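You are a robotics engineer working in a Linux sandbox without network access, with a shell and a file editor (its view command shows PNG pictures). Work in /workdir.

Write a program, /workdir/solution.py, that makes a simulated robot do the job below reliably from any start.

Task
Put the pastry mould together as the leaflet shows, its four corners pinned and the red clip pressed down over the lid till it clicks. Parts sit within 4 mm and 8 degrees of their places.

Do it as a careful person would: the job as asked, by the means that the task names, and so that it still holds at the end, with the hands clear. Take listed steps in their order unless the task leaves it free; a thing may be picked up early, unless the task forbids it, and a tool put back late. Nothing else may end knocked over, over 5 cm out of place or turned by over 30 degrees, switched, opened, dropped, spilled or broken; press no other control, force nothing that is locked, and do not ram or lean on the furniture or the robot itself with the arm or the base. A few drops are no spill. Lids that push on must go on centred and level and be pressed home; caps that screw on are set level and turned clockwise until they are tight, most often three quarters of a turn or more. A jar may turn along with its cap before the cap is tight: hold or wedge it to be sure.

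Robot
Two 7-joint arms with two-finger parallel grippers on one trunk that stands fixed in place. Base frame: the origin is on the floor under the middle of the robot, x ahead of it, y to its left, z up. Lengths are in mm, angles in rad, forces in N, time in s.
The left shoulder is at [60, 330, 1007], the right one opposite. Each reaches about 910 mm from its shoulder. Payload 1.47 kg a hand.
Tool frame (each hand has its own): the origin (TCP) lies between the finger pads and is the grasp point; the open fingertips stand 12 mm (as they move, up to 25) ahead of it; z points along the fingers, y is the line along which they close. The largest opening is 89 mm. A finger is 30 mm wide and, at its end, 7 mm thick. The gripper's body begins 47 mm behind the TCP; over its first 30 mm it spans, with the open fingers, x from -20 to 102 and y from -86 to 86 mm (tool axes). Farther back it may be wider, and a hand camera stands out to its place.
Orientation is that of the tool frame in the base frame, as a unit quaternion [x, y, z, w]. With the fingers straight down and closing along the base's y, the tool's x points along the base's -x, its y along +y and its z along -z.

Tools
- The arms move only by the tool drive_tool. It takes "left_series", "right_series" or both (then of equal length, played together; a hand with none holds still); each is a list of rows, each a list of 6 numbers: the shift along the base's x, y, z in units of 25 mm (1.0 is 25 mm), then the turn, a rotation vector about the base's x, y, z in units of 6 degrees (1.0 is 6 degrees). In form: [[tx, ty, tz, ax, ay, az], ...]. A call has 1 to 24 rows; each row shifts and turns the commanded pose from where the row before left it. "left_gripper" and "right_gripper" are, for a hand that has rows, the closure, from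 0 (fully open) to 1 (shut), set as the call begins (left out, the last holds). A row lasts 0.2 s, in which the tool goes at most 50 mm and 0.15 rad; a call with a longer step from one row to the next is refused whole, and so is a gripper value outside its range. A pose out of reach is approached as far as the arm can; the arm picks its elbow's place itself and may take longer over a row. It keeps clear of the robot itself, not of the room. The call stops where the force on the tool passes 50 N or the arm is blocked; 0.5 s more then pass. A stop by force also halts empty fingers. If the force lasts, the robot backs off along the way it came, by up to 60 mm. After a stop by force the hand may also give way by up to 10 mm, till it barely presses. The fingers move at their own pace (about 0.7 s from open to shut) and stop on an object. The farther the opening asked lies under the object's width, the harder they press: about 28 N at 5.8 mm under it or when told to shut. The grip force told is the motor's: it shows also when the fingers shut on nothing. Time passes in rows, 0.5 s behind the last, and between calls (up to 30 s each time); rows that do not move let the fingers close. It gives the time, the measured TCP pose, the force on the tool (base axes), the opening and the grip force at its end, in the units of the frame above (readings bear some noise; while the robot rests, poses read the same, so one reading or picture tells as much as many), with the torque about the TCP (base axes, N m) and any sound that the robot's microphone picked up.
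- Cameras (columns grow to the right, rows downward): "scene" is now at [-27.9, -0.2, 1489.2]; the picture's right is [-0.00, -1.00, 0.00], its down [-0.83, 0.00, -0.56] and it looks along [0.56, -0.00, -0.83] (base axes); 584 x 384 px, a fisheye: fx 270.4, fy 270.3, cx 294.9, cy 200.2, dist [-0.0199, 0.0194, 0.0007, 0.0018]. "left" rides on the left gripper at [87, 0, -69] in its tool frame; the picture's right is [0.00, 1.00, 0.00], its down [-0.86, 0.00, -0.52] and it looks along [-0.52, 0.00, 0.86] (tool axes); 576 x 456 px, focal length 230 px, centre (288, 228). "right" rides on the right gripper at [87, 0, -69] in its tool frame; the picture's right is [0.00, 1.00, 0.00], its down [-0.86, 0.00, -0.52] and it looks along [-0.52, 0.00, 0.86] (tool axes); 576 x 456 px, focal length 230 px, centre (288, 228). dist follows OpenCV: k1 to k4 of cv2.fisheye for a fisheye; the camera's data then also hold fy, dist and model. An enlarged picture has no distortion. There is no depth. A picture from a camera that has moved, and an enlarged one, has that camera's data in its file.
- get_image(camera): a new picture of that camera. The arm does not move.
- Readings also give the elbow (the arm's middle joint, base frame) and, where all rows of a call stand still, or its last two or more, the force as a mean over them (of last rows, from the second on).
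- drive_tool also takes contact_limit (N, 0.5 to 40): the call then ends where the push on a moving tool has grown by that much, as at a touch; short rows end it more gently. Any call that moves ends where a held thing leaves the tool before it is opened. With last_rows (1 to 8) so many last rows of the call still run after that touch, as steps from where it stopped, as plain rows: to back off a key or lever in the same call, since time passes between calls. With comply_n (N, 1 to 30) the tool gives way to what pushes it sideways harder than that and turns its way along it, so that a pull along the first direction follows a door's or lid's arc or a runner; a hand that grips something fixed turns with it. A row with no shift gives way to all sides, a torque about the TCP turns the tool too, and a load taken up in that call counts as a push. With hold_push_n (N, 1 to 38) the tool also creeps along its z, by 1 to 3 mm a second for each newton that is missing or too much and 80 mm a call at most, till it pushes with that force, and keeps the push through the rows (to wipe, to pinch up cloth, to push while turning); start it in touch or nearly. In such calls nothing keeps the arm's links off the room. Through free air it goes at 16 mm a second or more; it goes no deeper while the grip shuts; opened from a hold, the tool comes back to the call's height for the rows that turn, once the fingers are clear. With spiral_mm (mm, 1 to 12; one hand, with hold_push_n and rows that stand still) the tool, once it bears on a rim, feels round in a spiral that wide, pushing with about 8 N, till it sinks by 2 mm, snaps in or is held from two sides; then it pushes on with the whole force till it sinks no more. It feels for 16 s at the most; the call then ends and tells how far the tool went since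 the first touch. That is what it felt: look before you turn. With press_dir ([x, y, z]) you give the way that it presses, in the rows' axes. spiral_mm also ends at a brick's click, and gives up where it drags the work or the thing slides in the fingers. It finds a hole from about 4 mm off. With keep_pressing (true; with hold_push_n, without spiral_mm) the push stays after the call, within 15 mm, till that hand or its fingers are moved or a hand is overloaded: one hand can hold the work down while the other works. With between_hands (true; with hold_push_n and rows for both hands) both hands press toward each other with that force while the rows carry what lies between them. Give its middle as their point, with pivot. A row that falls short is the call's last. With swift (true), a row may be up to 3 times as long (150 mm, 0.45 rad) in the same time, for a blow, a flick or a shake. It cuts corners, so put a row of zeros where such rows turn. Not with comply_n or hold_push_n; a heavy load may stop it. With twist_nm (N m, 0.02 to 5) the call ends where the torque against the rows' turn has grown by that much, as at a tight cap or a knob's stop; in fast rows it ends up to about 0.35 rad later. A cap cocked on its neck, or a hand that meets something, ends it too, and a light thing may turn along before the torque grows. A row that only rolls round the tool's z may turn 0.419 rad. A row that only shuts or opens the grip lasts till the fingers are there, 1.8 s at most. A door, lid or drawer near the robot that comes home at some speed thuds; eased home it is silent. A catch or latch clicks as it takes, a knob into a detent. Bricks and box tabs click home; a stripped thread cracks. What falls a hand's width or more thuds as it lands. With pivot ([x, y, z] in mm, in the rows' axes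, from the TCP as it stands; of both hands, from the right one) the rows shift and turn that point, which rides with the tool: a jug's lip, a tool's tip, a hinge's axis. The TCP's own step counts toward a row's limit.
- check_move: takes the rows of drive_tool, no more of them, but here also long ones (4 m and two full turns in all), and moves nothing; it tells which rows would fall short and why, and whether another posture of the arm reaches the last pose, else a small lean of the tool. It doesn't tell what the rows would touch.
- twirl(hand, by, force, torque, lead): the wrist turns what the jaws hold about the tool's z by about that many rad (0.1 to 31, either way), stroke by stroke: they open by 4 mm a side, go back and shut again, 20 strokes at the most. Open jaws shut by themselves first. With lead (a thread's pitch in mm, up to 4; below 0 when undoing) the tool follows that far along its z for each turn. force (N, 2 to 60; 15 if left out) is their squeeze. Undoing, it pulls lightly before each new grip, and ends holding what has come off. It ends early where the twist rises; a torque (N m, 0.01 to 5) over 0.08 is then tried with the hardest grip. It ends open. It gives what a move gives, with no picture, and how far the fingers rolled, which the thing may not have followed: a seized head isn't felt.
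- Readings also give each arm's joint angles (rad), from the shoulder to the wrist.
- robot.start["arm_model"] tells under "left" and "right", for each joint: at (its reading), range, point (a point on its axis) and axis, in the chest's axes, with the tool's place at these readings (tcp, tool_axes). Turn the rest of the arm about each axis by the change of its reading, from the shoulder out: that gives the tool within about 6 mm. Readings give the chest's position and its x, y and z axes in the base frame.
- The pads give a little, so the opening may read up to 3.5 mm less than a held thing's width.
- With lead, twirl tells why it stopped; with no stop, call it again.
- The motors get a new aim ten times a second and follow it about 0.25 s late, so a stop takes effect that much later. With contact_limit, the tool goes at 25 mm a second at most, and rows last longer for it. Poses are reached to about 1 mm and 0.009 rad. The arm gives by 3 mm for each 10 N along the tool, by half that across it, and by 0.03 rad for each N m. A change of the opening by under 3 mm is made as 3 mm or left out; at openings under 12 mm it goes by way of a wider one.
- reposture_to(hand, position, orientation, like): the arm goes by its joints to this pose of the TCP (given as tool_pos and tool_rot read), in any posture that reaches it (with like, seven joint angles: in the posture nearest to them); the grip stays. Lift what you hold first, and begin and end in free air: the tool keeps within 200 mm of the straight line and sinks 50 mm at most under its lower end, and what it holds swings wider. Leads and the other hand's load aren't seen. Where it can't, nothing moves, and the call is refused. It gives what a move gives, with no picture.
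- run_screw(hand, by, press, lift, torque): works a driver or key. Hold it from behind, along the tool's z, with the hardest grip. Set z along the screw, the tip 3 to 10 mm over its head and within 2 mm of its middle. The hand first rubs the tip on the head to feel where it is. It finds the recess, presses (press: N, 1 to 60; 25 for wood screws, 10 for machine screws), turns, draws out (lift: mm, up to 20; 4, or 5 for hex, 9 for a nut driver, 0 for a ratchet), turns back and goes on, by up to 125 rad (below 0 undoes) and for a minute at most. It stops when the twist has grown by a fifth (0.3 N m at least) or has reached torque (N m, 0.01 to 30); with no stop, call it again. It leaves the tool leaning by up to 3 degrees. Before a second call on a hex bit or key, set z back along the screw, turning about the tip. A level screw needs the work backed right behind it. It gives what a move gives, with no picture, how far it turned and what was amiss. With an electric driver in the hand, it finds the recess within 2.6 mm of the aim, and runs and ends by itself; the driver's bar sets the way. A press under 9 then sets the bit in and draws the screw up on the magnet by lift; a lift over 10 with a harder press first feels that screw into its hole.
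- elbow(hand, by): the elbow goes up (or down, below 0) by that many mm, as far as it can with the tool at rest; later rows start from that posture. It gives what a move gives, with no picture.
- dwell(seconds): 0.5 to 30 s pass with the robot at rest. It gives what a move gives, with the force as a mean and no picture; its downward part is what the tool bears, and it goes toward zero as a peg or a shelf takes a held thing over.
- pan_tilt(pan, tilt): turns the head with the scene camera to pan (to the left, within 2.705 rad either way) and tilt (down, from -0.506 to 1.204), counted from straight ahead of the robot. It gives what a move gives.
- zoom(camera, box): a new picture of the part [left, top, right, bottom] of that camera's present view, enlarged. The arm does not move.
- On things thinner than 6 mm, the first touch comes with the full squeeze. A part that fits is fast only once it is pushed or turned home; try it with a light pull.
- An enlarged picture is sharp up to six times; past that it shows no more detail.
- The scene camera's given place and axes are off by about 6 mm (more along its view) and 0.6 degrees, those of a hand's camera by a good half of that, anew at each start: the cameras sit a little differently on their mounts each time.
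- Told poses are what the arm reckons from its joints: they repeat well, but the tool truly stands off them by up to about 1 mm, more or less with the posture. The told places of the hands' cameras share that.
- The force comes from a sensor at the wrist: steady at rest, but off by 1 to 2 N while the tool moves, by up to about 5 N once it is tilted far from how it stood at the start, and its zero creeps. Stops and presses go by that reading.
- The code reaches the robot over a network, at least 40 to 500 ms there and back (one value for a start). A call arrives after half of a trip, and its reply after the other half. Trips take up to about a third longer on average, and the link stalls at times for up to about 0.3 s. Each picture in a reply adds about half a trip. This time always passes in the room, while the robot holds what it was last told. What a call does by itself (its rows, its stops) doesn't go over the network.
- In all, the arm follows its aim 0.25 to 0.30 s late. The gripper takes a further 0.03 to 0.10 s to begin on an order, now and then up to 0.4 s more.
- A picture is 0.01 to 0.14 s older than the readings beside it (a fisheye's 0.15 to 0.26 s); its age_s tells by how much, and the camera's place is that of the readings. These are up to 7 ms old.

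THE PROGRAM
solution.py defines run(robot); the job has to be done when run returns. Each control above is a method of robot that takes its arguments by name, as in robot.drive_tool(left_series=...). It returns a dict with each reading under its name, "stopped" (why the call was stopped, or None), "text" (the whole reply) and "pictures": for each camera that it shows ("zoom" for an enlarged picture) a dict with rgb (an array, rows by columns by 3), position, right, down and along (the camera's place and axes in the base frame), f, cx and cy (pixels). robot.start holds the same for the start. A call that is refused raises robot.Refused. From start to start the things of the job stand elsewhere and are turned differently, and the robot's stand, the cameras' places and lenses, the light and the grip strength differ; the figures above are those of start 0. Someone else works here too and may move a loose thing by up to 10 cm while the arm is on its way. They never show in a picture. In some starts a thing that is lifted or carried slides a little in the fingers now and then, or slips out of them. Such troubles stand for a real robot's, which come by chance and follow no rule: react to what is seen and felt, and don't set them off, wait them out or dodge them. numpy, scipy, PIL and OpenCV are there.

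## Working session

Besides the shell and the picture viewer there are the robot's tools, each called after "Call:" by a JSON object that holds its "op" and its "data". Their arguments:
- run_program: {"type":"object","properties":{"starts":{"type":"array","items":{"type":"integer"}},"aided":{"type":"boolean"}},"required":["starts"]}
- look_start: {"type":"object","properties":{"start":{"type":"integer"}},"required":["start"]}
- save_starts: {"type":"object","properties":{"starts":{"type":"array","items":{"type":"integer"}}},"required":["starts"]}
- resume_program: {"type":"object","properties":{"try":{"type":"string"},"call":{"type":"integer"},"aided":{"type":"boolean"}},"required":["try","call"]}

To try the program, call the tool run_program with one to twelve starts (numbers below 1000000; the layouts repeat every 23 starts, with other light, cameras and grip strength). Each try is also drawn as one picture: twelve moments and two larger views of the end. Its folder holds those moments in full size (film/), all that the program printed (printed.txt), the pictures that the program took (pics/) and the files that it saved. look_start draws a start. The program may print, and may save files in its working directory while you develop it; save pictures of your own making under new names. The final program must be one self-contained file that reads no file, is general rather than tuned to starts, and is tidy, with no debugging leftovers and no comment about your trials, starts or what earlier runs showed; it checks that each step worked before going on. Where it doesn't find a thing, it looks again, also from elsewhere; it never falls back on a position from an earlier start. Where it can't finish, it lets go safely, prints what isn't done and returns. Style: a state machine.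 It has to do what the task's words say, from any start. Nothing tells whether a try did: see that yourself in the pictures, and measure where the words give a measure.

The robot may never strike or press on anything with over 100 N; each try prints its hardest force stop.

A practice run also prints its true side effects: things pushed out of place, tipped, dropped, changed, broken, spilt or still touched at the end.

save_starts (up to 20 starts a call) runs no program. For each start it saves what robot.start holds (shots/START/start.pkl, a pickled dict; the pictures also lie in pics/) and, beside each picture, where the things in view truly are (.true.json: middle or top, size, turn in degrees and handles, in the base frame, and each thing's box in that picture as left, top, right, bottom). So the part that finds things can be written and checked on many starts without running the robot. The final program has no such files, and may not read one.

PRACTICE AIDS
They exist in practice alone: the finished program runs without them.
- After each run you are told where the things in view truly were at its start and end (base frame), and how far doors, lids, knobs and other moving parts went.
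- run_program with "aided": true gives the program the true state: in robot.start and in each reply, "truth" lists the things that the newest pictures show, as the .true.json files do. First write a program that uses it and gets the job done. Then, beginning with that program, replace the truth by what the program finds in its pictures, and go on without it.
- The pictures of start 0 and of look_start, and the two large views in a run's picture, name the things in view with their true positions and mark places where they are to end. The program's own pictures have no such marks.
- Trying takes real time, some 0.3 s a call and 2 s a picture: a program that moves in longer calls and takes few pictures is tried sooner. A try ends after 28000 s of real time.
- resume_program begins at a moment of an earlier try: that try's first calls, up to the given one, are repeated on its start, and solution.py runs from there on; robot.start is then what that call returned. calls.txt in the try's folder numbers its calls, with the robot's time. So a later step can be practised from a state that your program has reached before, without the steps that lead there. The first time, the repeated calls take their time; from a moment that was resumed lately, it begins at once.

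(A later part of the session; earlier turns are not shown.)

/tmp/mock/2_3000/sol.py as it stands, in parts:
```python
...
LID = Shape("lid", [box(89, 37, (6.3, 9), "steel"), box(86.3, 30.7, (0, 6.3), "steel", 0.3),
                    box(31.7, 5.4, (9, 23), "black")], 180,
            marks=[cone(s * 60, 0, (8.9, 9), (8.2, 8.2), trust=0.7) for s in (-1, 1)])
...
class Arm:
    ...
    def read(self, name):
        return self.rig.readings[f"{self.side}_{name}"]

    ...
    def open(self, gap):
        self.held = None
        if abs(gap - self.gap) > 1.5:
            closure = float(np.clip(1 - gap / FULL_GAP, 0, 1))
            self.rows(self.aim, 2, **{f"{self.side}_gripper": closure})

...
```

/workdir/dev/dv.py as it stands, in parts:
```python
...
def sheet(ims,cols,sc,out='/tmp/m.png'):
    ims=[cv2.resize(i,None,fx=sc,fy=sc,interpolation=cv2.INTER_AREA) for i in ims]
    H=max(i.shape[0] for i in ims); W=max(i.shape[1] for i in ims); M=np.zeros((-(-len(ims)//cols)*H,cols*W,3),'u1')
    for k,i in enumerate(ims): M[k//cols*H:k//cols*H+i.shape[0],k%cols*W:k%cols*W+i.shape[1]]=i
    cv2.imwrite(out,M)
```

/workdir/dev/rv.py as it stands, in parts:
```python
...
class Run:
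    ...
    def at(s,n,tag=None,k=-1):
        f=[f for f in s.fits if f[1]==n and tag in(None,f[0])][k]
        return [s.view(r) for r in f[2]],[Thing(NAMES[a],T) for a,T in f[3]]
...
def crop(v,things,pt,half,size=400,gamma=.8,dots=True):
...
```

```bash
cd /workdir; cat dev/sum.py | head -40; cat dev/lg.sh; grep -n "forced\|TROUBLE\|WRONG\|thud" runs/022_start1002/log.txt | cut -c1-220 | head -70
```

```text
import sys,glob,re
# compact log: sum.py run-prefix [level]
lv=int(sys.argv[2]) if len(sys.argv)>2 else 0
for d in sorted(glob.glob('/tmp/mock/'+sys.argv[1][1:] if sys.argv[1][0]=='m' else '/workdir/runs/'+sys.argv[1]+'*')):
    print('#####',d.split('/')[-1]); last=''
    for l in open(d+'/log.txt'):
        l=l.rstrip()
        if l.startswith('=='): last=l
        if l.startswith('  plan'):
            l=re.sub(r'yaw | skew 0| feel False| aside False| cost|\.\d(?=[ \]])|\.(?=[ \]])','',l); l=re.sub(' +',' ',l)
            if lv or re.search('skew|feel|aside',l) : print(last.split()[2],l[:130])
        elif l.startswith(('!!','  **')): print(last,l[:170])
        elif l.startswith('  misfit'):
            if lv or 'NOT' in l: print('   ',last[11:],re.sub(r'(\.\d)\d+',r'\1',l))
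        elif l.startswith('  lost') or (lv>1 and l.startswith('  found')) or (lv and l.startswith('  final')): print(re.sub(r'(\.\d)\d+',r'\1',l))
        elif lv and re.match('== (hand_over|set_down|survey|seek|put_away|press)',l): print('   ',l)
    t=open(d+'/printed.txt').read().strip().split('\n')
    print('  >>',*( [x[:200] for x in t[-8:]] if any('Traceback' in x for x in t) else [x[:200] for x in t[-2 if t[-1].startswith('MOCK') else -1:]]),sep='\n  ' if any('Traceback' in x for x in t) else ' ')
#!/bin/bash
# lg.sh run from to
python3 - "$@" <<'P'
import sys,re,glob
d=sorted(glob.glob('/workdir/runs/'+sys.argv[1]+'*'))[0]; a,b=int(sys.argv[2]),int(sys.argv[3]); n=0
for l in open(d+'/log.txt'):
    m=re.search(r'#(\d+)',l)
    if m: n=int(m.group(1))
    if a<=n<=b:
        l=re.sub(r'wob.*','',l.rstrip()); l=l.replace("{'contact_limit': ",'L').replace('drive ','').replace(', ',' ')
        print(re.sub(' +',' ',l)[:230])
P
55:     #48 108s repos l n0  [425.8, 112.1, 983.3] F [-0.7, -1.3, -1.8] gap 0.0 STOP stopped (left hand): the held thing left the tool; the commanded pose is now the measured one | heard: thud
56:!! TROUBLE the sole slipped out of the left hand
136:  ** forced drop long wall [552.1 122.5 893.5] yaw -7.3 tilt 0.3
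137:     #124 234s drive l n2  [555.7, 70.8, 928.5] F [1.0, 0.3, -0.2] gap 16.7  | heard: thud
139:!! TROUBLE the long wall slipped (forced)
171:  ** forced drop long wall [638.9 381.4 879.9] yaw -85.8 tilt 0.3
172:     #149 281s drive l n2  [642.3, 330.8, 915.1] F [0.7, 0.7, -0.1] gap 16.7  | heard: thud
174:!! TROUBLE the long wall slipped (forced)
226:     #195 362s repos r n0  [394.5, -38.9, 914.4] F [-0.2, -0.4, -0.4] gap 0.0 STOP stopped (right hand): the held thing left the tool; the commanded pose is now the measured one | heard: thud
227:!! TROUBLE the long wall slipped out of the right hand
279:!! TROUBLE the long wall slipped out of the right hand
369:     #318 601s repos l n0  [561.5, 339.6, 996.4] F [0.1, 0.4, -0.2] gap 0.0 STOP stopped (left hand): the held thing left the tool; the commanded pose is now the measured one | heard: thud
370:!! TROUBLE the long wall slipped out of the left hand
374:!! TROUBLE the left arm was stopped: stopped in row 1 (left hand): the held thing left the tool; the commanded pose is now the measured one
408:  ** forced drop long wall [539.5 354.  944. ] yaw -38.6 tilt 91.2
409:     #348 656s drive l n2  [471.7, 312.6, 973.3] F [-0.5, -0.2, 0.0] gap 16.7  | heard: thud
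411:!! TROUBLE the long wall slipped (forced)
493:  ** forced drop short wall [557.2 496.7 935.1] yaw 119.7 tilt 105.2
494:     #423 792s drive l n2  [528.5, 443.9, 956.4] F [0.2, -0.1, 0.2] gap 80.0  | heard: thud
496:!! TROUBLE the short wall slipped (forced)
543:     #465 867s repos r n0  [503.7, 93.6, 947.3] F [-0.8, -1.4, 0.5] gap 0.0 STOP stopped (right hand): the held thing left the tool; the commanded pose is now the measured one | heard: thud, thud
544:!! TROUBLE the short wall slipped out of the right hand
581:  ** forced drop short wall [628.2 135.3 853.8] yaw 17.3 tilt 88.6
582:     #494 923s drive l n2  [576.3, 141.0, 868.2] F [0.7, -0.1, 0.3] gap 80.0  | heard: thud
584:!! TROUBLE the short wall slipped (forced)
617:     #522 978s drive l n2  [621.3, 155.7, 867.2] F [0.4, 0.0, 0.2] gap 25.1 STOP stopped in row 2 (left hand): the held thing left the tool; the commanded pose is now the measured one | heard: thud
618:!! TROUBLE the short wall slipped out of the left hand
696:!! TROUBLE the left arm does not get to where it should
727:  ** forced drop short wall [ 551.7  327.  1046. ] yaw 148.2 tilt 104.5
728:     #623 1163s drive l n2  [507.9, 322.3, 1071.8] F [0.0, -0.1, -0.2] gap 80.0  | heard: thud
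730:!! TROUBLE the short wall slipped (forced)
733:!! TROUBLE the left arm finds no clear way
736:!! TROUBLE the left arm finds no clear way
739:!! TROUBLE the left arm finds no clear way
742:!! TROUBLE the left arm finds no clear way
745:!! TROUBLE the left arm finds no clear way
748:!! TROUBLE the left arm finds no clear way
751:!! TROUBLE the left arm finds no clear way
754:!! TROUBLE the left arm finds no clear way
757:!! TROUBLE the left arm finds no clear way
760:!! TROUBLE the left arm finds no clear way
763:!! TROUBLE the left arm finds no clear way
766:!! TROUBLE the left arm finds no clear way
769:!! TROUBLE the left arm finds no clear way
772:!! TROUBLE the left arm finds no clear way
775:!! TROUBLE the left arm finds no clear way
778:!! TROUBLE the left arm finds no clear way
781:!! TROUBLE the left arm finds no clear way
784:!! TROUBLE the left arm finds no clear way
787:!! TROUBLE the left arm finds no clear way
790:!! TROUBLE the left arm finds no clear way
793:!! TROUBLE the left arm finds no clear way
796:!! TROUBLE the left arm finds no clear way
799:!! TROUBLE the left arm finds no clear way
802:!! TROUBLE the left arm finds no clear way
805:!! TROUBLE the left arm finds no clear way
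808:!! TROUBLE the left arm finds no clear way
```

```bash
cd /workdir; dev/lg.sh 022_start1002 38 52; echo; dev/lg.sh 022_start1002 232 246 | head -30; echo; dev/lg.sh 022_start1002 316 323; echo; dev/lg.sh 022_start1002 590 626 | head -50
```

```text
== grasp #39 sole
 #40 91s l n1 [598.6 148.2 815.4] F [0.0 0.2 -0.1] gap 66.0
 #41 93s l n8 L5.0} [598.8 148.2 778.4] F [0.1 0.3 0.1] gap 66.0
 #42 96s l n11 L5.0} [599.2 147.9 766.7] F [-0.3 0.5 0.9] gap 66.0 TOUCH
 #43 98s l n1 [598.3 148.0 768.5] F [0.1 0.2 0.3] gap 66.0
 #44 100s l n2 [598.9 148.8 769.2] F [-0.7 0.3 1.4] gap 53.6
 #45 102s l n5 [598.6 148.6 796.4] F [0.3 0.3 -9.0] gap 53.6
== carry #45 sole
== set_down #45 sole
 #46 104s l n2 [597.6 149.0 873.2] F [-0.2 0.8 -11.2] gap 53.6
 #47 106s repos l n0 [379.6 300.5 1079.2] F [1.1 0.5 -9.7] gap 53.6
 #48 108s repos l n0 [425.8 112.1 983.3] F [-0.7 -1.3 -1.8] gap 0.0 STOP stopped (left hand): the held thing left the tool; the commanded pose is now the measured one | heard: thud
!! TROUBLE the sole slipped out of the left hand
== recover #48 sole
== seek #48 sole
 #49 110s l n1 [426.2 114.3 1005.0] F [0.3 0.7 0.1] gap 0.0
 #50 114s repos l n0 [249.8 640.1 1049.6] F [0.3 0.2 -0.1] gap 0.0

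 #232 432s r n2 [349.7 193.8 951.2] F [0.3 -0.4 -0.2] gap 2.8
 #233 433s l n2 [373.8 258.6 922.8] F [0.4 0.6 0.0] gap 13.9
 #234 435s l n6 [390.4 305.2 972.6] F [0.5 0.2 -0.1] gap 13.9
 #235 440s repos l n0 [249.9 640.1 1049.9] F [0.2 0.3 0.4] gap 13.9
== carry #235 long wall
== insert #235 long wall
 #236 442s repos r n0 [533.4 171.9 954.7] F [0.0 -0.6 -1.2] gap 2.8
 #237 444s repos r n0 [536.4 -50.1 926.4] F [-0.2 -0.5 -1.2] gap 2.8
 #238 447s repos r n0 [394.2 -38.2 914.4] F [-0.3 -0.4 -0.3] gap 0.0 STOP stopped (right hand): the held thing left the tool; the commanded pose is now the measured one
!! TROUBLE the long wall slipped out of the right hand
== recover #238 long wall
== seek #238 long wall
 #239 448s r n1 [394.8 -39.1 953.4] F [-0.3 -0.5 -0.4] gap 0.0
 #240 453s repos r n0 [248.9 -639.7 1050.4] F [-0.3 -0.4 -0.2] gap 0.0
 #243 456s r n2 [249.6 -640.3 1050.1] F [-0.5 -0.4 -0.2] gap 88.7
 #244 460s repos r n0 [392.9 -32.0 1022.6] F [-0.2 -0.5 -0.3] gap 88.7
 #246 463s repos r n0 [390.5 -40.9 1022.4] F [-0.2 -0.4 -0.2] gap 88.7

 #316 597s l n9 L8} [645.7 376.8 833.9] F [0.5 0.2 -0.9] gap 2.8
== carry #316 long wall
== hand_over #316 long wall
 #317 599s l n2 [644.8 376.9 888.8] F [0.1 0.2 -1.2] gap 2.8
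 #318 601s repos l n0 [561.5 339.6 996.4] F [0.1 0.4 -0.2] gap 0.0 STOP stopped (left hand): the held thing left the tool; the commanded pose is now the measured one | heard: thud
!! TROUBLE the long wall slipped out of the left hand
== recover #318 long wall
== seek #318 long wall
 #319 603s l n2 [561.4 339.7 996.6] F [-0.1 0.5 -0.2] gap 0.0 STOP stopped in row 1 (left hand): the held thing left the tool; the commanded pose is now the measured one
!! TROUBLE the left arm was stopped: stopped in row 1 (left hand): the held thing left the tool; the commanded pose is now the measured one
== recover #319 long wall
== seek #319 long wall
 #320 605s l n2 [560.9 339.6 1064.6] F [0.1 0.3 -0.3] gap 0.0
 #321 608s repos l n0 [250.6 639.8 1049.7] F [0.3 0.3 0.3] gap 0.0

 #590 1108s repos l n0 [762.1 543.7 872.6] F [-0.1 0.7 -0.3] gap 15.5
 #591 1109s l n1 [763.2 543.8 846.5] F [-0.2 0.0 1.7] gap 15.5
 confirm short wall [808.3 533.9 748.1] yaw -98.8 tilt 85.9 moved 2.4 4.8 0.61 True
== grasp #593 short wall
 #594 1112s l n1 [767.1 538.8 814.2] F [-0.3 0.4 -0.3] gap 15.5
 #595 1113s l n1 [767.5 539.2 815.8] F [-0.1 0.3 -0.1] gap 15.5
!! TROUBLE the left arm does not get to where it should
== recover #595 short wall
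== seek #595 short wall
 #596 1114s l n2 [754.2 535.9 870.8] F [-0.2 0.3 -0.1] gap 15.5
 #597 1117s repos l n0 [249.6 639.5 1050.2] F [-0.3 0.3 -0.2] gap 15.5
 #600 1120s l n2 [250.2 639.7 1050.3] F [-0.4 0.1 -0.1] gap 88.7
 #601 1123s repos l n0 [755.7 526.1 1015.2] F [-0.4 0.1 -0.2] gap 88.7
 #603 1126s repos l n0 [750.9 520.4 1014.8] F [-0.6 -0.1 -0.2] gap 88.7
 #605 1129s repos l n0 [758.1 513.4 1016.1] F [-0.5 0.0 -0.5] gap 88.7
 confirm wall board [630.3 439.8 745. ] yaw 99.5 tilt 0.0 moved 2.9 0.0 0.57 True
 confirm short wall [808.6 534.1 748.1] yaw -98.9 tilt 86.0 moved 0.4 0.1 0.59 True
 stock 1s
== choose #606 short wall
 plan short wall [808.6 534.1 748.1] yaw -98.9 tilt 86.0 left w 66 gap 82 skew 0 feel False lean 19 cost 5.3 aside False 0.5s
== approach #606 short wall
 #607 1135s repos l n0 [771.8 545.7 893.4] F [-0.2 0.1 -0.1] gap 88.7
 #609 1139s repos l n0 [771.8 508.1 891.1] F [-0.2 0.0 -0.2] gap 88.7
 #611 1140s l n2 [771.7 508.1 891.0] F [-0.2 -0.1 -0.2] gap 82.2
 #612 1144s repos l n0 [766.1 540.9 864.1] F [-0.5 0.5 -0.5] gap 82.2
 #613 1145s l n1 [766.6 540.6 836.3] F [-0.2 0.1 -0.3] gap 82.2
 confirm short wall [808.2 533.9 748.1] yaw -98.9 tilt 85.9 moved 0.4 0.1 0.6 True
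== grasp #615 short wall
 #616 1148s l n1 [774.2 539.6 812.0] F [-0.4 0.3 -0.5] gap 82.2
 #617 1151s l n8 L5.0} [787.2 536.9 775.0] F [-0.1 -0.2 -0.2] gap 82.2
 #618 1152s l n4 L5.0} [788.9 537.1 769.1] F [-0.1 0.4 -0.2] gap 82.2
 #619 1154s l n2 [788.8 537.2 769.5] F [0.0 0.4 -0.2] gap 66.0
 #620 1157s l n9 L8} [789.0 537.3 814.6] F [-0.2 -0.1 -0.4] gap 66.0
== carry #620 short wall
== hand_over #620 short wall
 #621 1158s l n2 [789.0 537.1 875.0] F [-0.4 0.3 -0.4] gap 66.0
 #622 1161s repos l n0 [555.3 338.8 1072.0] F [0.1 0.3 -0.4] gap 66.0
 ** forced drop short wall [ 551.7 327. 1046. ] yaw 148.2 tilt 104.5
 #623 1163s l n2 [507.9 322.3 1071.8] F [0.0 -0.1 -0.2] gap 80.0 | heard: thud
 #624 1164s l n2 [508.2 322.4 1071.6] F [-0.2 0.0 -0.4] gap 0.0
!! TROUBLE the short wall slipped (forced)
== recover #624 short wall
== seek #624 short wall
!! TROUBLE the left arm finds no clear way
== recover #624 short wall
== seek #624 short wall
!! TROUBLE the left arm finds no clear way
== recover #624 short wall
== seek #624 short wall
!! TROUBLE the left arm finds no clear way
```

```bash
cd /workdir; for s in 1003 1005; do echo "### $s"; grep "forced drop\|TROUBLE\|WRONG\|found" runs/022_start$s/log.txt | grep -v "clear way\|(forced)" | tail -n +13 | cut -c1-170; done; echo; echo "### 1002"; grep "forced drop\|WRONG\|found\|left the tool; the" runs/022_start1002/log.txt | grep -v TROUBLE | tail -n +13 | cut -c1-110
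```

```text
### 1003
  ** forced drop long wall [496.1  33.3 886.8] yaw -52.7 tilt 0.2
  found long wall [486.2  41.2 778.6] yaw -58.3 tilt 4.7 0.70
  ** forced drop long wall [441.2  38.6 881.3] yaw -78.7 tilt 1.7
  found long wall [498.   49.7 748.4] yaw -77.6 tilt 105.8 0.68
!! TROUBLE the left hand did not close rightly on the long wall
  ** forced drop long wall [400.6  26.  878.8] yaw -7.4 tilt 96.6
  found long wall [401.7  28.6 764. ] yaw -6.8 tilt 97.2 0.71
  found long wall [458.9  39.  751.8] yaw -97.1 tilt 96.0 0.68
!! TROUBLE the long wall met something over its place
  ** forced drop long wall [366.6 -14.4 896. ] yaw 58.6 tilt 0.2
  found long wall [337.5  -4.1 754.8] yaw 57.1 tilt 99.8 0.71
  ** forced drop short wall [582.4 284.7 892.9] yaw -141.2 tilt 0.3
  found short wall [538.1 349.2 759.7] yaw -155.7 tilt 93.0 0.59
  ** forced drop short wall [597.6  87.8 897.1] yaw 14.2 tilt 63.8
  found short wall [601.3  90.7 747.7] yaw 4.2 tilt 93.0 0.64
  ** forced drop short wall [591.1  81.1 854.1] yaw -2.7 tilt 87.5
  found short wall [591.8  97.2 747.7] yaw -2.9 tilt 93.0 0.65
### 1005
  ** forced drop long wall [480.9  32.7 885.5] yaw -66.7 tilt 0.1
  found long wall [526.   50.3 749.5] yaw -77.3 tilt 90.0 0.68
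  ** forced drop long wall [598.5  66.5 898.1] yaw -6.7 tilt 0.3
  found long wall [594.   65.9 782.5] yaw -8.7 tilt 5.5 0.62
  ** forced drop long wall [487.7 118.2 993. ] yaw 99.6 tilt 76.6
  found long wall [584.4 145.2 748.2] yaw 128.0 tilt 92.1 0.54
  ** forced drop long wall [ 432.4  306.8 1033.8] yaw 169.8 tilt 90.1

### 1002
     #48 108s repos l n0  [425.8, 112.1, 983.3] F [-0.7, -1.3, -1.8] gap 0.0 STOP stopped (left hand): the hel
  found sole [427.3  89.7 745.6] yaw 56.9 tilt 0.0 0.72
  ** forced drop long wall [552.1 122.5 893.5] yaw -7.3 tilt 0.3
  found long wall [546.4  74.7 747.9] yaw -5.9 tilt 92.0 0.56
  ** forced drop long wall [638.9 381.4 879.9] yaw -85.8 tilt 0.3
  found long wall [677.3 379.7 756.6] yaw -88.5 tilt 92.6 0.65
     #195 362s repos r n0  [394.5, -38.9, 914.4] F [-0.2, -0.4, -0.4] gap 0.0 STOP stopped (right hand): the h
  found long wall [355.4 -41.  756.7] yaw -89.9 tilt 88.9 0.76
     #238 447s repos r n0  [394.2, -38.2, 914.4] F [-0.3, -0.4, -0.3] gap 0.0 STOP stopped (right hand): the h
  found long wall [440.3 -40.2 751.2] yaw -90.2 tilt 110.1 0.66
     #318 601s repos l n0  [561.5, 339.6, 996.4] F [0.1, 0.4, -0.2] gap 0.0 STOP stopped (left hand): the held
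     #319 603s drive l n2  [561.4, 339.7, 996.6] F [-0.1, 0.5, -0.2] gap 0.0 STOP stopped in row 1 (left hand)
  found long wall [601.2 367.6 756.9] yaw -59.1 tilt 91.1 0.68
  ** forced drop long wall [539.5 354.  944. ] yaw -38.6 tilt 91.2
  found long wall [522.8 349.7 753. ] yaw -39.7 tilt 92.4 0.65
  ** forced drop short wall [557.2 496.7 935.1] yaw 119.7 tilt 105.2
  found short wall [513.8 308.4 753.4] yaw 120.3 tilt 96.1 0.57
     #465 867s repos r n0  [503.7, 93.6, 947.3] F [-0.8, -1.4, 0.5] gap 0.0 STOP stopped (right hand): the hel
  found short wall [651.2 137.8 747.4] yaw 30.3 tilt 93.0 0.63
  ** forced drop short wall [628.2 135.3 853.8] yaw 17.3 tilt 88.6
  found short wall [626.  144.2 747.4] yaw 20.9 tilt 93.0 0.65
     #522 978s drive l n2  [621.3, 155.7, 867.2] F [0.4, 0.0, 0.2] gap 25.1 STOP stopped in row 2 (left hand):
  found short wall [638.3 210.6 747.4] yaw 16.7 tilt 93.0 0.66
  ** forced drop short wall [ 551.7  327.  1046. ] yaw 148.2 tilt 104.5
```

```bash
cd /workdir; for d in runs/01[5-9]* runs/020* runs/022_start[23]*; do [ -f $d/log.txt ] && grep -H -A1 "STOP.*left the tool" $d/log.txt | grep -v '^--' | sed 's/runs\///; s/\/log.txt//; s/STOP.*measured one//' | cut -c1-140; done | grep -v "==" | paste - - | sed 's/  */ /g' | cut -c1-200; ls runs/022_start1002; sed -n 1,5p runs/022_start1002/calls.txt | cut -c1-300
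```

```text
018_start10: #46 104s repos l n0 [411.7, 45.7, 887.2] F [-1.0, -0.2, -0.4] gap 0.0 	018_start10-!! TROUBLE the sole slipped out of the left hand
018_start10: #174 307s repos l n0 [447.4, 5.0, 917.9] F [-7.0, -5.0, 0.6] gap 0.0 | heard: thud	018_start10-!! TROUBLE the short wall slipped out of the left hand
019_start9: #127 292s repos l n0 [633.9, 142.4, 910.4] F [1.2, 0.2, 0.2] gap 0.0 | heard: thud	019_start9-!! TROUBLE the long wall slipped out of the left hand
019_start9: #223 488s repos l n0 [534.8, 209.0, 923.3] F [-0.3, -3.4, 1.3] gap 0.0 | heard: thud	019_start9-!! TROUBLE the short wall slipped out of the left hand
020_start38: #174 316s repos l n0 [453.4, 201.7, 920.1] F [-1.1, -5.1, 1.6] gap 0.0 | heard: thud	020_start38-!! TROUBLE the short wall slipped out of the left hand
020_start38: #202 370s repos l n0 [464.7, 19.8, 982.5] F [0.3, -0.2, 0.6] gap 0.0 | heard: thud	020_start38-!! TROUBLE the short wall slipped out of the left hand
020_start38: #231 438s repos l n0 [463.4, -5.3, 912.8] F [-0.4, -0.3, -0.1] gap 0.0 | heard: thud	020_start38-!! TROUBLE the short wall slipped out of the left hand
020_start47: #124 212s drive l n9 {'contact_limit': 8} [807.7, 422.5, 797.1] F [0.2, 0.1, -0.2] gap 0.0 	020_start47-!! TROUBLE the long wall slipped out of the left hand
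020_start47: #387 659s repos r n0 [654.8, -122.6, 914.8] F [-0.8, 2.0, -0.1] gap 0.0 	020_start47-!! TROUBLE the lid slipped out of the right hand
022_start2001: #329 522s drive r n9 {'contact_limit': 8} [521.9, -97.8, 793.1] F [-0.4, -0.1, 0.3] gap 0.0 	022_start2001-!! TROUBLE the pin slipped out of the right hand
022_start3003: #46 90s drive l n2 [598.0, 148.6, 875.4] F [-0.7, 0.2, -0.2] gap 0.0 | heard: thud	022_start3003-!! TROUBLE the sole slipped out of the left hand
022_start3003: #174 280s drive l n9 {'contact_limit': 8} [560.7, 590.5, 798.9] F [-0.4, -0.2, -0.3] gap 0.0 	022_start3003-!! TROUBLE the short wall slipped out of the left hand
calls.txt
film
film.png
fits.pkl
log.txt
pics
printed.txt
solution.py
st
truth.pkl
1 3.2 s reposture_to
2 7.1 s reposture_to
3 8.7 s pan_tilt
4 8.9 s get_image
5 9.4 s zoom
```

```bash
cd /workdir; for s in 2001 2004 3000 3003 3004; do echo "### $s"; grep "forced drop\|TROUBLE\|WRONG\|found" runs/022_start$s/log.txt | grep -v "clear way\|(forced)" | tail -n +13 | cut -c1-150 | uniq -c | sed 's/^ *//'; done
```

```text
### 2001
1   ** forced drop pin [ 621.3 -153.2  890.8] yaw 52.0 tilt 0.6
1   found pin [ 574.8 -162.3  755.5] yaw -122.7 tilt 87.0 0.54
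1   ** forced drop pin [449.4 -70.7 877.7] yaw 61.9 tilt 23.7
1   found pin [480.5 -54.9 743.5] yaw 20.5 tilt 87.0 0.57
1 !! TROUBLE the pin slipped out of the right hand
1   ** WRONG corner pin [521.0, -59.0, 746.0] -1.0 90 <> pin [522.6 -58.9 758.5] yaw 88.7 tilt 102.0
1   ** forced drop pin [553.7  -3.7 884.4] yaw 62.6 tilt 0.5
1   found pin [510.4  14.1 743.5] yaw -141.5 tilt 87.0 0.57
1   found pin [558.  -92.6 743.5] yaw -148.8 tilt 87.0 0.59
1   ** forced drop pin [574.6  38.  917.9] yaw 170.3 tilt 77.8
1   found pin [450.8  41.5 747.2] yaw -77.5 tilt 74.8 0.32
1   ** WRONG corner pin [448.0, 42.0, 748.0] 9.0 93 <> pin [450.8  41.5 747.2] yaw -77.5 tilt 74.8
1   ** forced drop pin [581.8  -0.9 908.8] yaw 65.7 tilt 54.7
1   found pin [425.1 -58.4 779. ] yaw -0.0 tilt 0.0 0.26
1   ** WRONG corner pin [555.0, -63.0, 746.0] -24.0 90 <> pin [425.1 -58.4 779. ] yaw -0.0 tilt 0.0
1 !! TROUBLE the left hand did not close rightly on the pin
1   found pin [421.9 135.8 779. ] yaw 0.0 tilt 0.0 0.49
1   ** WRONG corner pin [555.0, -63.0, 746.0] -24.0 90 <> pin [423.  -58.1 796.1] yaw -179.7 tilt 1.9
1 !! TROUBLE no hand can take the pin
1   found pin [553.7 -64.4 743.5] yaw 64.2 tilt 87.0 0.48
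1 !! TROUBLE the left hand did not close rightly on the pin
1   ** WRONG corner pin [451.0, 42.0, 748.0] 15.0 93 <> pin [446.6  39.9 744. ] yaw 97.0 tilt 123.2
1   ** forced drop pin [428.4 145.5 994.6] yaw 126.6 tilt 25.2
### 2004
1   ** forced drop pin [563.1 -40.  886. ] yaw 89.8 tilt 0.7
1   found pin [ 576.1 -120.9  754.7] yaw 86.5 tilt 87.0 0.56
1   ** forced drop pin [496.2 -11.5 889. ] yaw -139.2 tilt 51.0
1   found pin [479.1 -33.1 742.7] yaw -166.5 tilt 87.0 0.57
1   ** forced drop pin [ 597.1 -178.3  887.2] yaw 73.5 tilt 0.4
1   found pin [ 578.4 -228.   754.7] yaw -111.1 tilt 87.0 0.58
1   ** forced drop pin [ 516.  -171.2  896.5] yaw 2.5 tilt 1.5
1   found pin [ 472.3 -176.6  751.4] yaw 4.0 tilt 101.5 0.69
1   ** forced drop pin [453.9  70.  874.7] yaw -137.2 tilt 51.7
1   found pin [489.3 -60.  742.7] yaw -166.0 tilt 87.0 0.51
1   found pin [462.5 -55.8 746.4] yaw -167.0 tilt 94.5 0.41
1 !! TROUBLE no hand can take the pin
1   ** WRONG corner pin [468.0, -55.0, 746.0] 104.0 90 <> pin [461.  -57.4 742.8] yaw 11.8 tilt 87.0
1 !! TROUBLE no hand can take the pin
1   ** WRONG corner pin [468.0, -55.0, 746.0] 104.0 90 <> pin [461.7 -57.5 740.7] yaw -169.2 tilt 101.1
1 !! TROUBLE no hand can take the pin
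1   ** WRONG corner pin [468.0, -55.0, 746.0] 104.0 90 <> pin [465.3 -57.3 739.2] yaw 12.7 tilt 77.6
1 !! TROUBLE no hand can take the pin
1   ** WRONG corner pin [468.0, -55.0, 746.0] 104.0 90 <> pin [469.7 -56.2 737.3] yaw 14.9 tilt 89.5
5 !! TROUBLE no hand can take the pin
### 3000
1   ** forced drop lid [642.9 -61.4 868.5] yaw 90.0 tilt 0.2
1   found lid [713.1 -51.4 762.4] yaw 89.5 tilt 173.1 0.61
1 !! TROUBLE the right hand did not close rightly on the lid
1 !! TROUBLE the right arm does not get to where it should
6 !! TROUBLE the right hand did not close rightly on the lid
### 3003
1 !! TROUBLE the sole slipped out of the left hand
1   found sole [594.8 148.7 745.7] yaw 91.1 tilt 0.0 0.71
1 !! TROUBLE the short wall slipped out of the left hand
1 !! TROUBLE the lid is not seen in the hand
1   ** forced drop lid [ 383.2 -116.4  879.8] yaw 1.7 tilt 0.7
1   found lid [ 407.4 -117.3  758. ] yaw 1.4 tilt 4.8 0.85
1   ** forced drop lid [402.1 -89.2 870. ] yaw 165.4 tilt 3.6
1   found lid [ 352.6 -147.1  752.4] yaw -12.7 tilt 157.0 0.50
1   ** WRONG short mould wall [359.0, -77.0, 753.0] 167.0 96 <> short wall [359.7 -51.8 781.7] yaw -179.9 tilt 0.2
1 !! TROUBLE no hand can take the lid
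1   found short wall [358.3 -76.6 752.8] yaw 167.1 tilt 96.3 0.68
1 !! TROUBLE the long wall has left its place
1   found short wall [359.3 157.2 750.5] yaw 0.3 tilt 92.1 0.65
1 !! TROUBLE the long wall has left its place
1 !! TROUBLE the mould seems to have been disturbed
6 !! TROUBLE no hand can take the lid
### 3004
1   ** forced drop lid [ 582.2 -269.5  989.6] yaw -52.1 tilt 0.3
1   found clip [ 555.4 -336.3  805.5] yaw 90.1 tilt 8.4 0.55
1   found chimney [ 522.6 -325.   764.3] yaw -80.9 tilt 86.0 0.60
1   ** WRONG corner pin [616.0, -236.0, 792.0] -89.0 5 <> pin [ 615.4 -191.4  791.9] yaw -0.0 tilt 0.0
1   ** WRONG corner pin [616.0, -279.0, 792.0] -74.0 5 <> pin [ 615.4 -191.4  791.9] yaw -0.0 tilt 0.0
1   ** WRONG mould lid [547.0, -260.0, 802.0] 0.0 28 <> None
1   ** WRONG corner pin [616.0, -236.0, 792.0] -89.0 5 <> pin [ 615.3 -191.4  791.9] yaw 0.0 tilt 0.0
1   ** WRONG corner pin [616.0, -279.0, 792.0] -74.0 5 <> pin [ 615.3 -191.4  791.9] yaw 0.0 tilt 0.0
1   ** WRONG mould lid [547.0, -260.0, 802.0] 0.0 28 <> None
1   ** WRONG corner pin [616.0, -236.0, 792.0] -89.0 5 <> pin [ 615.4 -191.5  791.9] yaw -0.0 tilt 0.0
1   ** WRONG corner pin [616.0, -279.0, 792.0] -74.0 5 <> pin [ 615.4 -191.5  791.9] yaw -0.0 tilt 0.0
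1   ** WRONG mould lid [547.0, -260.0, 802.0] 0.0 28 <> None
1   ** WRONG corner pin [616.0, -236.0, 792.0] -89.0 5 <> pin [ 615.4 -191.6  791.9] yaw 0.0 tilt 0.0
1   ** WRONG corner pin [616.0, -279.0, 792.0] -74.0 5 <> pin [ 615.4 -191.6  791.9] yaw 0.0 tilt 0.0
1   ** WRONG mould lid [547.0, -260.0, 802.0] 0.0 28 <> None
1   ** WRONG corner pin [616.0, -236.0, 792.0] -89.0 5 <> pin [ 615.1 -191.4  791.9] yaw 0.0 tilt 0.0
1   ** WRONG corner pin [616.0, -279.0, 792.0] -74.0 5 <> pin [ 615.1 -191.4  791.9] yaw 0.0 tilt 0.0
1   ** WRONG mould lid [547.0, -260.0, 802.0] 0.0 28 <> None
1   ** WRONG corner pin [616.0, -236.0, 792.0] -89.0 5 <> pin [ 615.4 -191.4  791.9] yaw -0.0 tilt 0.0
1   ** WRONG corner pin [616.0, -279.0, 792.0] -74.0 5 <> pin [ 615.4 -191.4  791.9] yaw -0.0 tilt 0.0
1   ** WRONG mould lid [547.0, -260.0, 802.0] 0.0 28 <> None
1   ** WRONG corner pin [616.0, -236.0, 792.0] -89.0 5 <> pin [ 615.4 -191.4  791.9] yaw 0.0 tilt 0.0
1   ** WRONG corner pin [616.0, -279.0, 792.0] -74.0 5 <> pin [ 615.4 -191.4  791.9] yaw 0.0 tilt 0.0
1   ** WRONG mould lid [547.0, -260.0, 802.0] 0.0 28 <> None
1   ** WRONG corner pin [616.0, -236.0, 792.0] -89.0 5 <> pin [ 615.3 -191.5  791.9] yaw -0.0 tilt 0.0
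1   ** WRONG corner pin [616.0, -279.0, 792.0] -74.0 5 <> pin [ 615.3 -191.5  791.9] yaw -0.0 tilt 0.0
1   ** WRONG mould lid [547.0, -260.0, 802.0] 0.0 28 <> None
1   ** WRONG corner pin [616.0, -236.0, 792.0] -89.0 5 <> pin [ 615.3 -191.6  791.9] yaw 0.0 tilt 0.0
1   ** WRONG corner pin [616.0, -279.0, 792.0] -74.0 5 <> pin [ 615.3 -191.6  791.9] yaw 0.0 tilt 0.0
1   ** WRONG mould lid [547.0, -260.0, 802.0] 0.0 28 <> None
```

```bash
cd /workdir; cat dev/dv.py dev/rv.py dev/st.py; n=$(grep -n "forced drop" runs/022_start3000/log.txt | head -1 | cut -d: -f1); sed -n "$n,+62p" runs/022_start3000/log.txt | sed 's/  */ /g; s/wob.*//' | cut -c1-170
```

```text
import sys,time,pickle,importlib.util,glob
src=''.join(open(p).read() for p in sorted(glob.glob('/workdir/dev/src/*.py')))
import os; open('/tmp/sol_dev%d.tmp'%os.getpid(),'w').write(src); os.replace('/tmp/sol_dev%d.tmp'%os.getpid(),'/tmp/sol_dev.py'); sys.path.insert(0,'/tmp'); sys.dont_write_bytecode=True
from sol_dev import *
np.set_printoptions(precision=2,suppress=True,linewidth=170)
STARTS=[0,1,2,4,5,6,7,8,9,12,13,17,19]
SH={'mould sole':SOLE,'long mould wall':LONG,'short mould wall':SHORT,'corner pin':PIN,'mould lid':LID,'pastry chimney':CHIMNEY,'lid clip':CLIP,'mould wall board':WALL_BOARD,'mould lid board':LID_BOARD}
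def load(s):
    data,truth=pickle.load(open(f'/workdir/data/{s}.pkl','rb'))
    mounts={'scene':Mount(5,0.5),'left':Mount(2.5,0.3),'right':Mount(2.5,0.3)}
    views=[]
    for p in data:
        p['rgb']=cv2.imdecode(p['rgb'],1)
        if p['tag']=='wide': continue
        v=View(p,mounts[p['cam']],[Thing(hand_shape(round(p['gap'])),p['tool'])] if 'tool' in p else [])
        v.tag=p['tag']; v.cam=p['cam']; v.of=p.get('of'); views.append(v)
    for m in mounts.values(): m.balance([v for v in views if v.mount is m and v.tag in('scene','survey')],740)
    return views,truth,mounts
def from_truth(t):
    sh=SH[t['name']]; T=pose(t['centre'])@turn(Z,t['yaw'])@pose(-sh.centre)
    return Thing(sh,T)
def overlay(view,things,gamma=1,others=True):
    im=(255*(view.rgb[...,::-1]/255.)**gamma).astype('u1').copy()
    for th in things:
        rest=[t for t in things if t is not th]
        pts=view.visible(th,bulk_of(rest if others else [])).points
        for u,v in view.project(apply(th.T,pts))[0]: cv2.circle(im,(int(u*8),int(v*8)),7,(255,0,255),-1,cv2.LINE_AA,3)
    return im
def sheet(ims,cols,sc,out='/tmp/m.png'):
    ims=[cv2.resize(i,None,fx=sc,fy=sc,interpolation=cv2.INTER_AREA) for i in ims]
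    H=max(i.shape[0] for i in ims); W=max(i.shape[1] for i in ims); M=np.zeros((-(-len(ims)//cols)*H,cols*W,3),'u1')
    for k,i in enumerate(ims): M[k//cols*H:k//cols*H+i.shape[0],k%cols*W:k%cols*W+i.shape[1]]=i
    cv2.imwrite(out,M)
# exec after dv.py: run viewer
import os,json
NAMES={s.name:s for s in (SOLE,LONG,SHORT,PIN,LID,CHIMNEY,CLIP,WALL_BOARD,LID_BOARD,LEAFLET)}
class Run:
    def __init__(s,d):
        s.d=d if d.startswith('/') else sorted(glob.glob('/workdir/runs/'+d+'*'))[0]
        s.fits=pickle.load(open(s.d+'/fits.pkl','rb'))
        zc=[int(l.split()[0]) for l in open(s.d+'/calls.txt') if l.split()[-1]=='zoom']
        zp=sorted(glob.glob(s.d+'/pics/*_zoom.png'),key=lambda p:int(os.path.basename(p).split('_')[0]))
        for k in [int(l.split()[0][1:]) for l in open(s.d+'/log.txt') if ' refused ' in l and l.lstrip()[0]=='#']: zc=[c+(c>=k) for c in zc]
        s.pic=dict(zip(zc,zp)); s.mounts={}
    def view(s,rec):
        n,cam,T,told,wood,hands=rec
        p=json.load(open(s.pic[n][:-3]+'json')); p['rgb']=cv2.imread(s.pic[n])[...,::-1].copy()
        m=s.mounts.setdefault(cam,Mount(6,.6) if cam=='scene' else Mount(3.5,.35)); m.wood=wood
        v=View(p,m,[Thing({'fore':FOREARM,'upper':UPPER_ARM}.get(k) or hand_shape(k),H) for k,H in hands])
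        d=inv(v.told)@T; m.error=np.r_[d[:3,3],rotvec(d[:3,:3])]; v.n=n; v.cam=cam; v.fitted=m.error.copy(); return v
    def at(s,n,tag=None,k=-1):
        f=[f for f in s.fits if f[1]==n and tag in(None,f[0])][k]
        return [s.view(r) for r in f[2]],[Thing(NAMES[a],T) for a,T in f[3]]
    def show(s,ns,cols=4,sc=.7,gamma=.7,zoom=1,out='/tmp/m.png',tag=None,plain=False):
        ims=[]
        for n in ns:
            vs,ths=s.at(n,tag)
            for v in vs:
                v.mount.error=v.fitted
                im=overlay(v,[] if plain else [t for t in ths if v.shows(t) and t.shape is not LEAFLET],gamma); cv2.putText(im,'%d'%v.n,(3,14),0,.5,(0,255,255),1); ims.append(im)
        sheet(ims,cols,sc,out)
def crop(v,things,pt,half,size=400,gamma=.8,dots=True):
    c,q=v.project(np.array(pt,float)); h=v.f*half/q[2]; k=size/2/h
    M=np.array([[k,0,size/2-k*c[0]],[0,k,size/2-k*c[1]]])
    im=cv2.warpAffine((255*(v.rgb[...,::-1]/255.)**gamma).astype('u1'),M,(size,size),flags=cv2.INTER_CUBIC)
    for th in things if dots else ():
        pts=v.visible(th,bulk_of([t for t in things if t is not th])).points
        for u,w in v.project(apply(th.T,pts))[0]@M[:,:2].T+M[:,2]: cv2.circle(im,(int(u*8),int(w*8)),8,(255,0,255),-1,cv2.LINE_AA,3)
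    cv2.putText(im,str(getattr(v,'n','')),(3,14),0,.5,(0,255,255),1); return im
# exec me: loads the sources and gives load(run, file) -> job with a stub robot
import sys,os,glob,pickle
os.makedirs('/tmp/st',exist_ok=True); os.chdir('/tmp/st')
src=''.join(open(p).read() for p in sorted(glob.glob('/workdir/dev/src/*.py')))+open('/workdir/dev/hook.py').read()
open('sol.py','w').write(src); exec(compile(src,'sol.py','exec')); _SAVE=[]
class Stub:
    class Refused(Exception): pass
def load(run,name):
    r=Stub(); job=_load('/workdir/runs/%s/st/%s.pkl'%(run,name),r); _S.job=job; return job
 ** forced drop lid [642.9 -61.4 868.5] yaw 90.0 tilt 0.2
 #215 387s drive r n2 [611.2, -22.9, 893.9] F [-0.3, -0.4, -0.1] gap 26.4 
 #216 389s drive r n2 [611.1, -22.6, 893.9] F [-0.6, -0.2, 0.2] gap 0.0 
!! TROUBLE the lid slipped (forced)
== recover #216 lid
== seek #216 lid
 #217 390s drive r n1 [611.3, -22.4, 915.5] F [-0.7, 0.1, 0.4] gap 0.0 
 #218 394s repos r n0 [250.7, -640.0, 1049.8] F [-0.8, 0.0, 0.2] gap 0.0 
 #221 397s drive r n2 [249.5, -639.8, 1050.1] F [-0.5, -0.3, 0.4] gap 88.8 
 #222 401s repos r n0 [642.8, -55.9, 1023.0] F [-0.8, -0.3, 0.1] gap 88.8 
 #224 404s repos r n0 [637.7, -60.8, 1022.6] F [-0.8, -0.2, 0.1] gap 88.8 
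 #226 408s repos r n0 [641.3, -66.1, 1022.9] F [-0.5, -0.2, 0.4] gap 88.8 
 confirm lid board [ 609.3 -144.4 762.4] yaw -89.7 tilt 0.0 moved 2.3 0.1 0.41 0.31 True
 confirm lid [642.9 -61.4 868.5] yaw 90.0 tilt 0.2 moved 0.0 0.0 0.06 False
 confirm clip [ 554.8 -229.5 805.6] yaw 89.8 tilt 0.0 moved 1.0 0.2 0.44 True
 confirm pin [610.9 -45.6 792.2] yaw -0.0 tilt 0.0 moved 4.4 0.0 0.6 True
 confirm pin [617. -91.2 792.2] yaw -0.0 tilt 0.0 moved 2.8 0.0 0.62 True
 confirm pin [ 617.9 -135.3 792.2] yaw 0.0 tilt 0.0 moved 4.2 0.0 0.66 True
 confirm pin [ 614.2 -182.4 792.2] yaw 0.0 tilt 0.0 moved 0.7 0.0 0.65 True
 confirm chimney [ 517.4 -172.1 770.5] yaw 0.0 tilt 0.0 moved 0.7 0.0 0.72 True
 found lid [713.1 -51.4 762.4] yaw 89.5 tilt 173.1 0.61
 lost lid [642.9 -61.4 868.5] yaw 90.0 tilt 0.2
 stock 5s
== choose #227 lid
 plan lid [713.1 -51.4 762.4] yaw 89.5 tilt 173.1 right w 61.4 gap 75.4 skew 0 feel False lean 7 cost 4.2 aside False 0.4s
== approach #227 lid
 #228 418s repos r n0 [720.1, -34.3, 911.6] F [-0.6, 0.1, 0.4] gap 88.8 
 #230 423s repos r n0 [677.1, -78.9, 905.0] F [-0.7, 0.1, 0.2] gap 88.8 
 #232 425s drive r n2 [677.3, -79.0, 904.9] F [-0.6, 0.1, 0.1] gap 75.5 
 #233 429s repos r n0 [700.9, -50.6, 867.0] F [-0.6, 0.3, 0.3] gap 75.5 
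 #234 430s drive r n1 [701.1, -50.8, 859.6] F [-0.5, 0.3, 0.5] gap 75.5 
 confirm lid [712.4 -51. 763.7] yaw 89.5 tilt 174.8 moved 1.4 1.8 0.67 True
== grasp #236 lid
 #237 433s drive r n1 [706.0, -51.0, 836.9] F [-0.6, -0.1, 0.3] gap 75.5 
 #238 436s drive r n8 {'contact_limit': 5.0} [709.5, -51.1, 797.3] F [-0.5, 0.1, 0.3] gap 75.5 
 #239 438s drive r n4 {'contact_limit': 5.0} [709.5, -50.3, 790.6] F [-0.6, 0.1, 0.2] gap 75.5 
 #240 440s drive r n2 [709.6, -50.1, 791.1] F [-0.6, 0.3, 2.8] gap 64.0 
 #241 441s drive r n2 [709.3, -50.3, 790.6] F [-0.6, 0.3, 0.3] gap 75.2 
!! TROUBLE the right hand did not close rightly on the lid
== recover #241 lid
 #242 444s drive r n6 [703.2, -50.8, 859.8] F [-0.6, 0.1, 0.0] gap 75.2 
== seek #242 lid
 #243 445s drive r n1 [703.6, -51.1, 866.5] F [-0.6, 0.2, 0.1] gap 75.2 
 #244 449s repos r n0 [249.0, -639.9, 1049.8] F [-0.8, 0.2, 0.2] gap 75.2 
 #247 451s drive r n2 [249.9, -639.9, 1049.8] F [-0.7, 0.2, 0.3] gap 88.8 
 #248 455s repos r n0 [664.5, -64.5, 1018.5] F [-0.5, 0.4, 0.6] gap 88.8 
 #250 458s repos r n0 [658.7, -72.6, 1017.2] F [-0.9, 0.3, 0.3] gap 88.8 
 #252 461s repos r n0 [666.6, -76.9, 1017.9] F [-0.6, 0.4, 0.4] gap 88.8 
 confirm lid board [ 608.9 -144.4 762.4] yaw -89.7 tilt 0.0 moved 0.5 0.0 0.43 0.32 True
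 confirm lid [711.9 -51.6 764.1] yaw 89.3 tilt 179.1 moved 1.1 6.0 0.76 True
 confirm clip [ 554.3 -229.9 805.7] yaw 89.6 tilt 0.0 moved 0.6 0.2 0.5 True
 confirm pin [610.3 -45.9 792.2] yaw -0.0 tilt 0.0 moved 0.7 0.0 0.63 True
 confirm pin [616.8 -91.5 792.2] yaw -0.0 tilt 0.0 moved 0.4 0.0 0.56 True
 confirm pin [ 617.4 -135.6 792.2] yaw 0.0 tilt 0.0 moved 0.7 0.0 0.63 True
 confirm pin [ 613.8 -182.6 792.2] yaw 0.0 tilt 0.0 moved 0.5 0.0 0.66 True
 stock 3s
== choose #253 lid
 plan lid [711.9 -51.6 764.1] yaw 89.3 tilt 179.1 right w 61.4 gap 75.4 skew 0 feel False lean 1 cost 5.1 aside False 0.3s
== approach #253 lid
 #254 469s repos r n0 [710.7, -33.5, 913.6] F [-1.0, 0.1, 0.2] gap 88.8 
 #256 474s repos r n0 [675.5, -79.3, 907.1] F [-0.4, 0.0, 0.3] gap 88.8 
 #258 476s drive r n2 [675.6, -79.4, 907.2] F [-0.5, 0.2, 0.3] gap 76.0 
 #259 478s drive r n5 [713.7, -52.5, 861.4] F [-0.6, -0.1, 0.4] gap 76.0 
```

```bash
cd /workdir; cat > /tmp/a.py <<'E'
exec(open('dev/dv.py').read()); exec(open('dev/rv.py').read())
r=Run('022_start3000')
print([(f[0],f[1]) for f in r.fits if 225<f[1]<270])
vs,ths=r.at(261,'confirm') if any(f[1]==261 for f in r.fits) else r.at(236,'confirm')
lid=[t for t in ths if t.shape is LID][0]
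ims=[]
for v in vs:
    v.mount.error=v.fitted; ims.append(crop(v,[lid],lid.centre,110,520))
sheet(ims,2,1)
E
python3 /tmp/a.py
```

```text
[('watch', 227), ('confirm', 227), ('confirm', 227), ('confirm', 227), ('confirm', 227), ('confirm', 227), ('confirm', 227), ('confirm', 227), ('confirm', 227), ('stock', 227), ('confirm', 236), ('watch', 253), ('confirm', 253), ('confirm', 253), ('confirm', 253), ('confirm', 253), ('confirm', 253), ('confirm', 253), ('confirm', 253), ('stock', 253), ('confirm', 261)]
```

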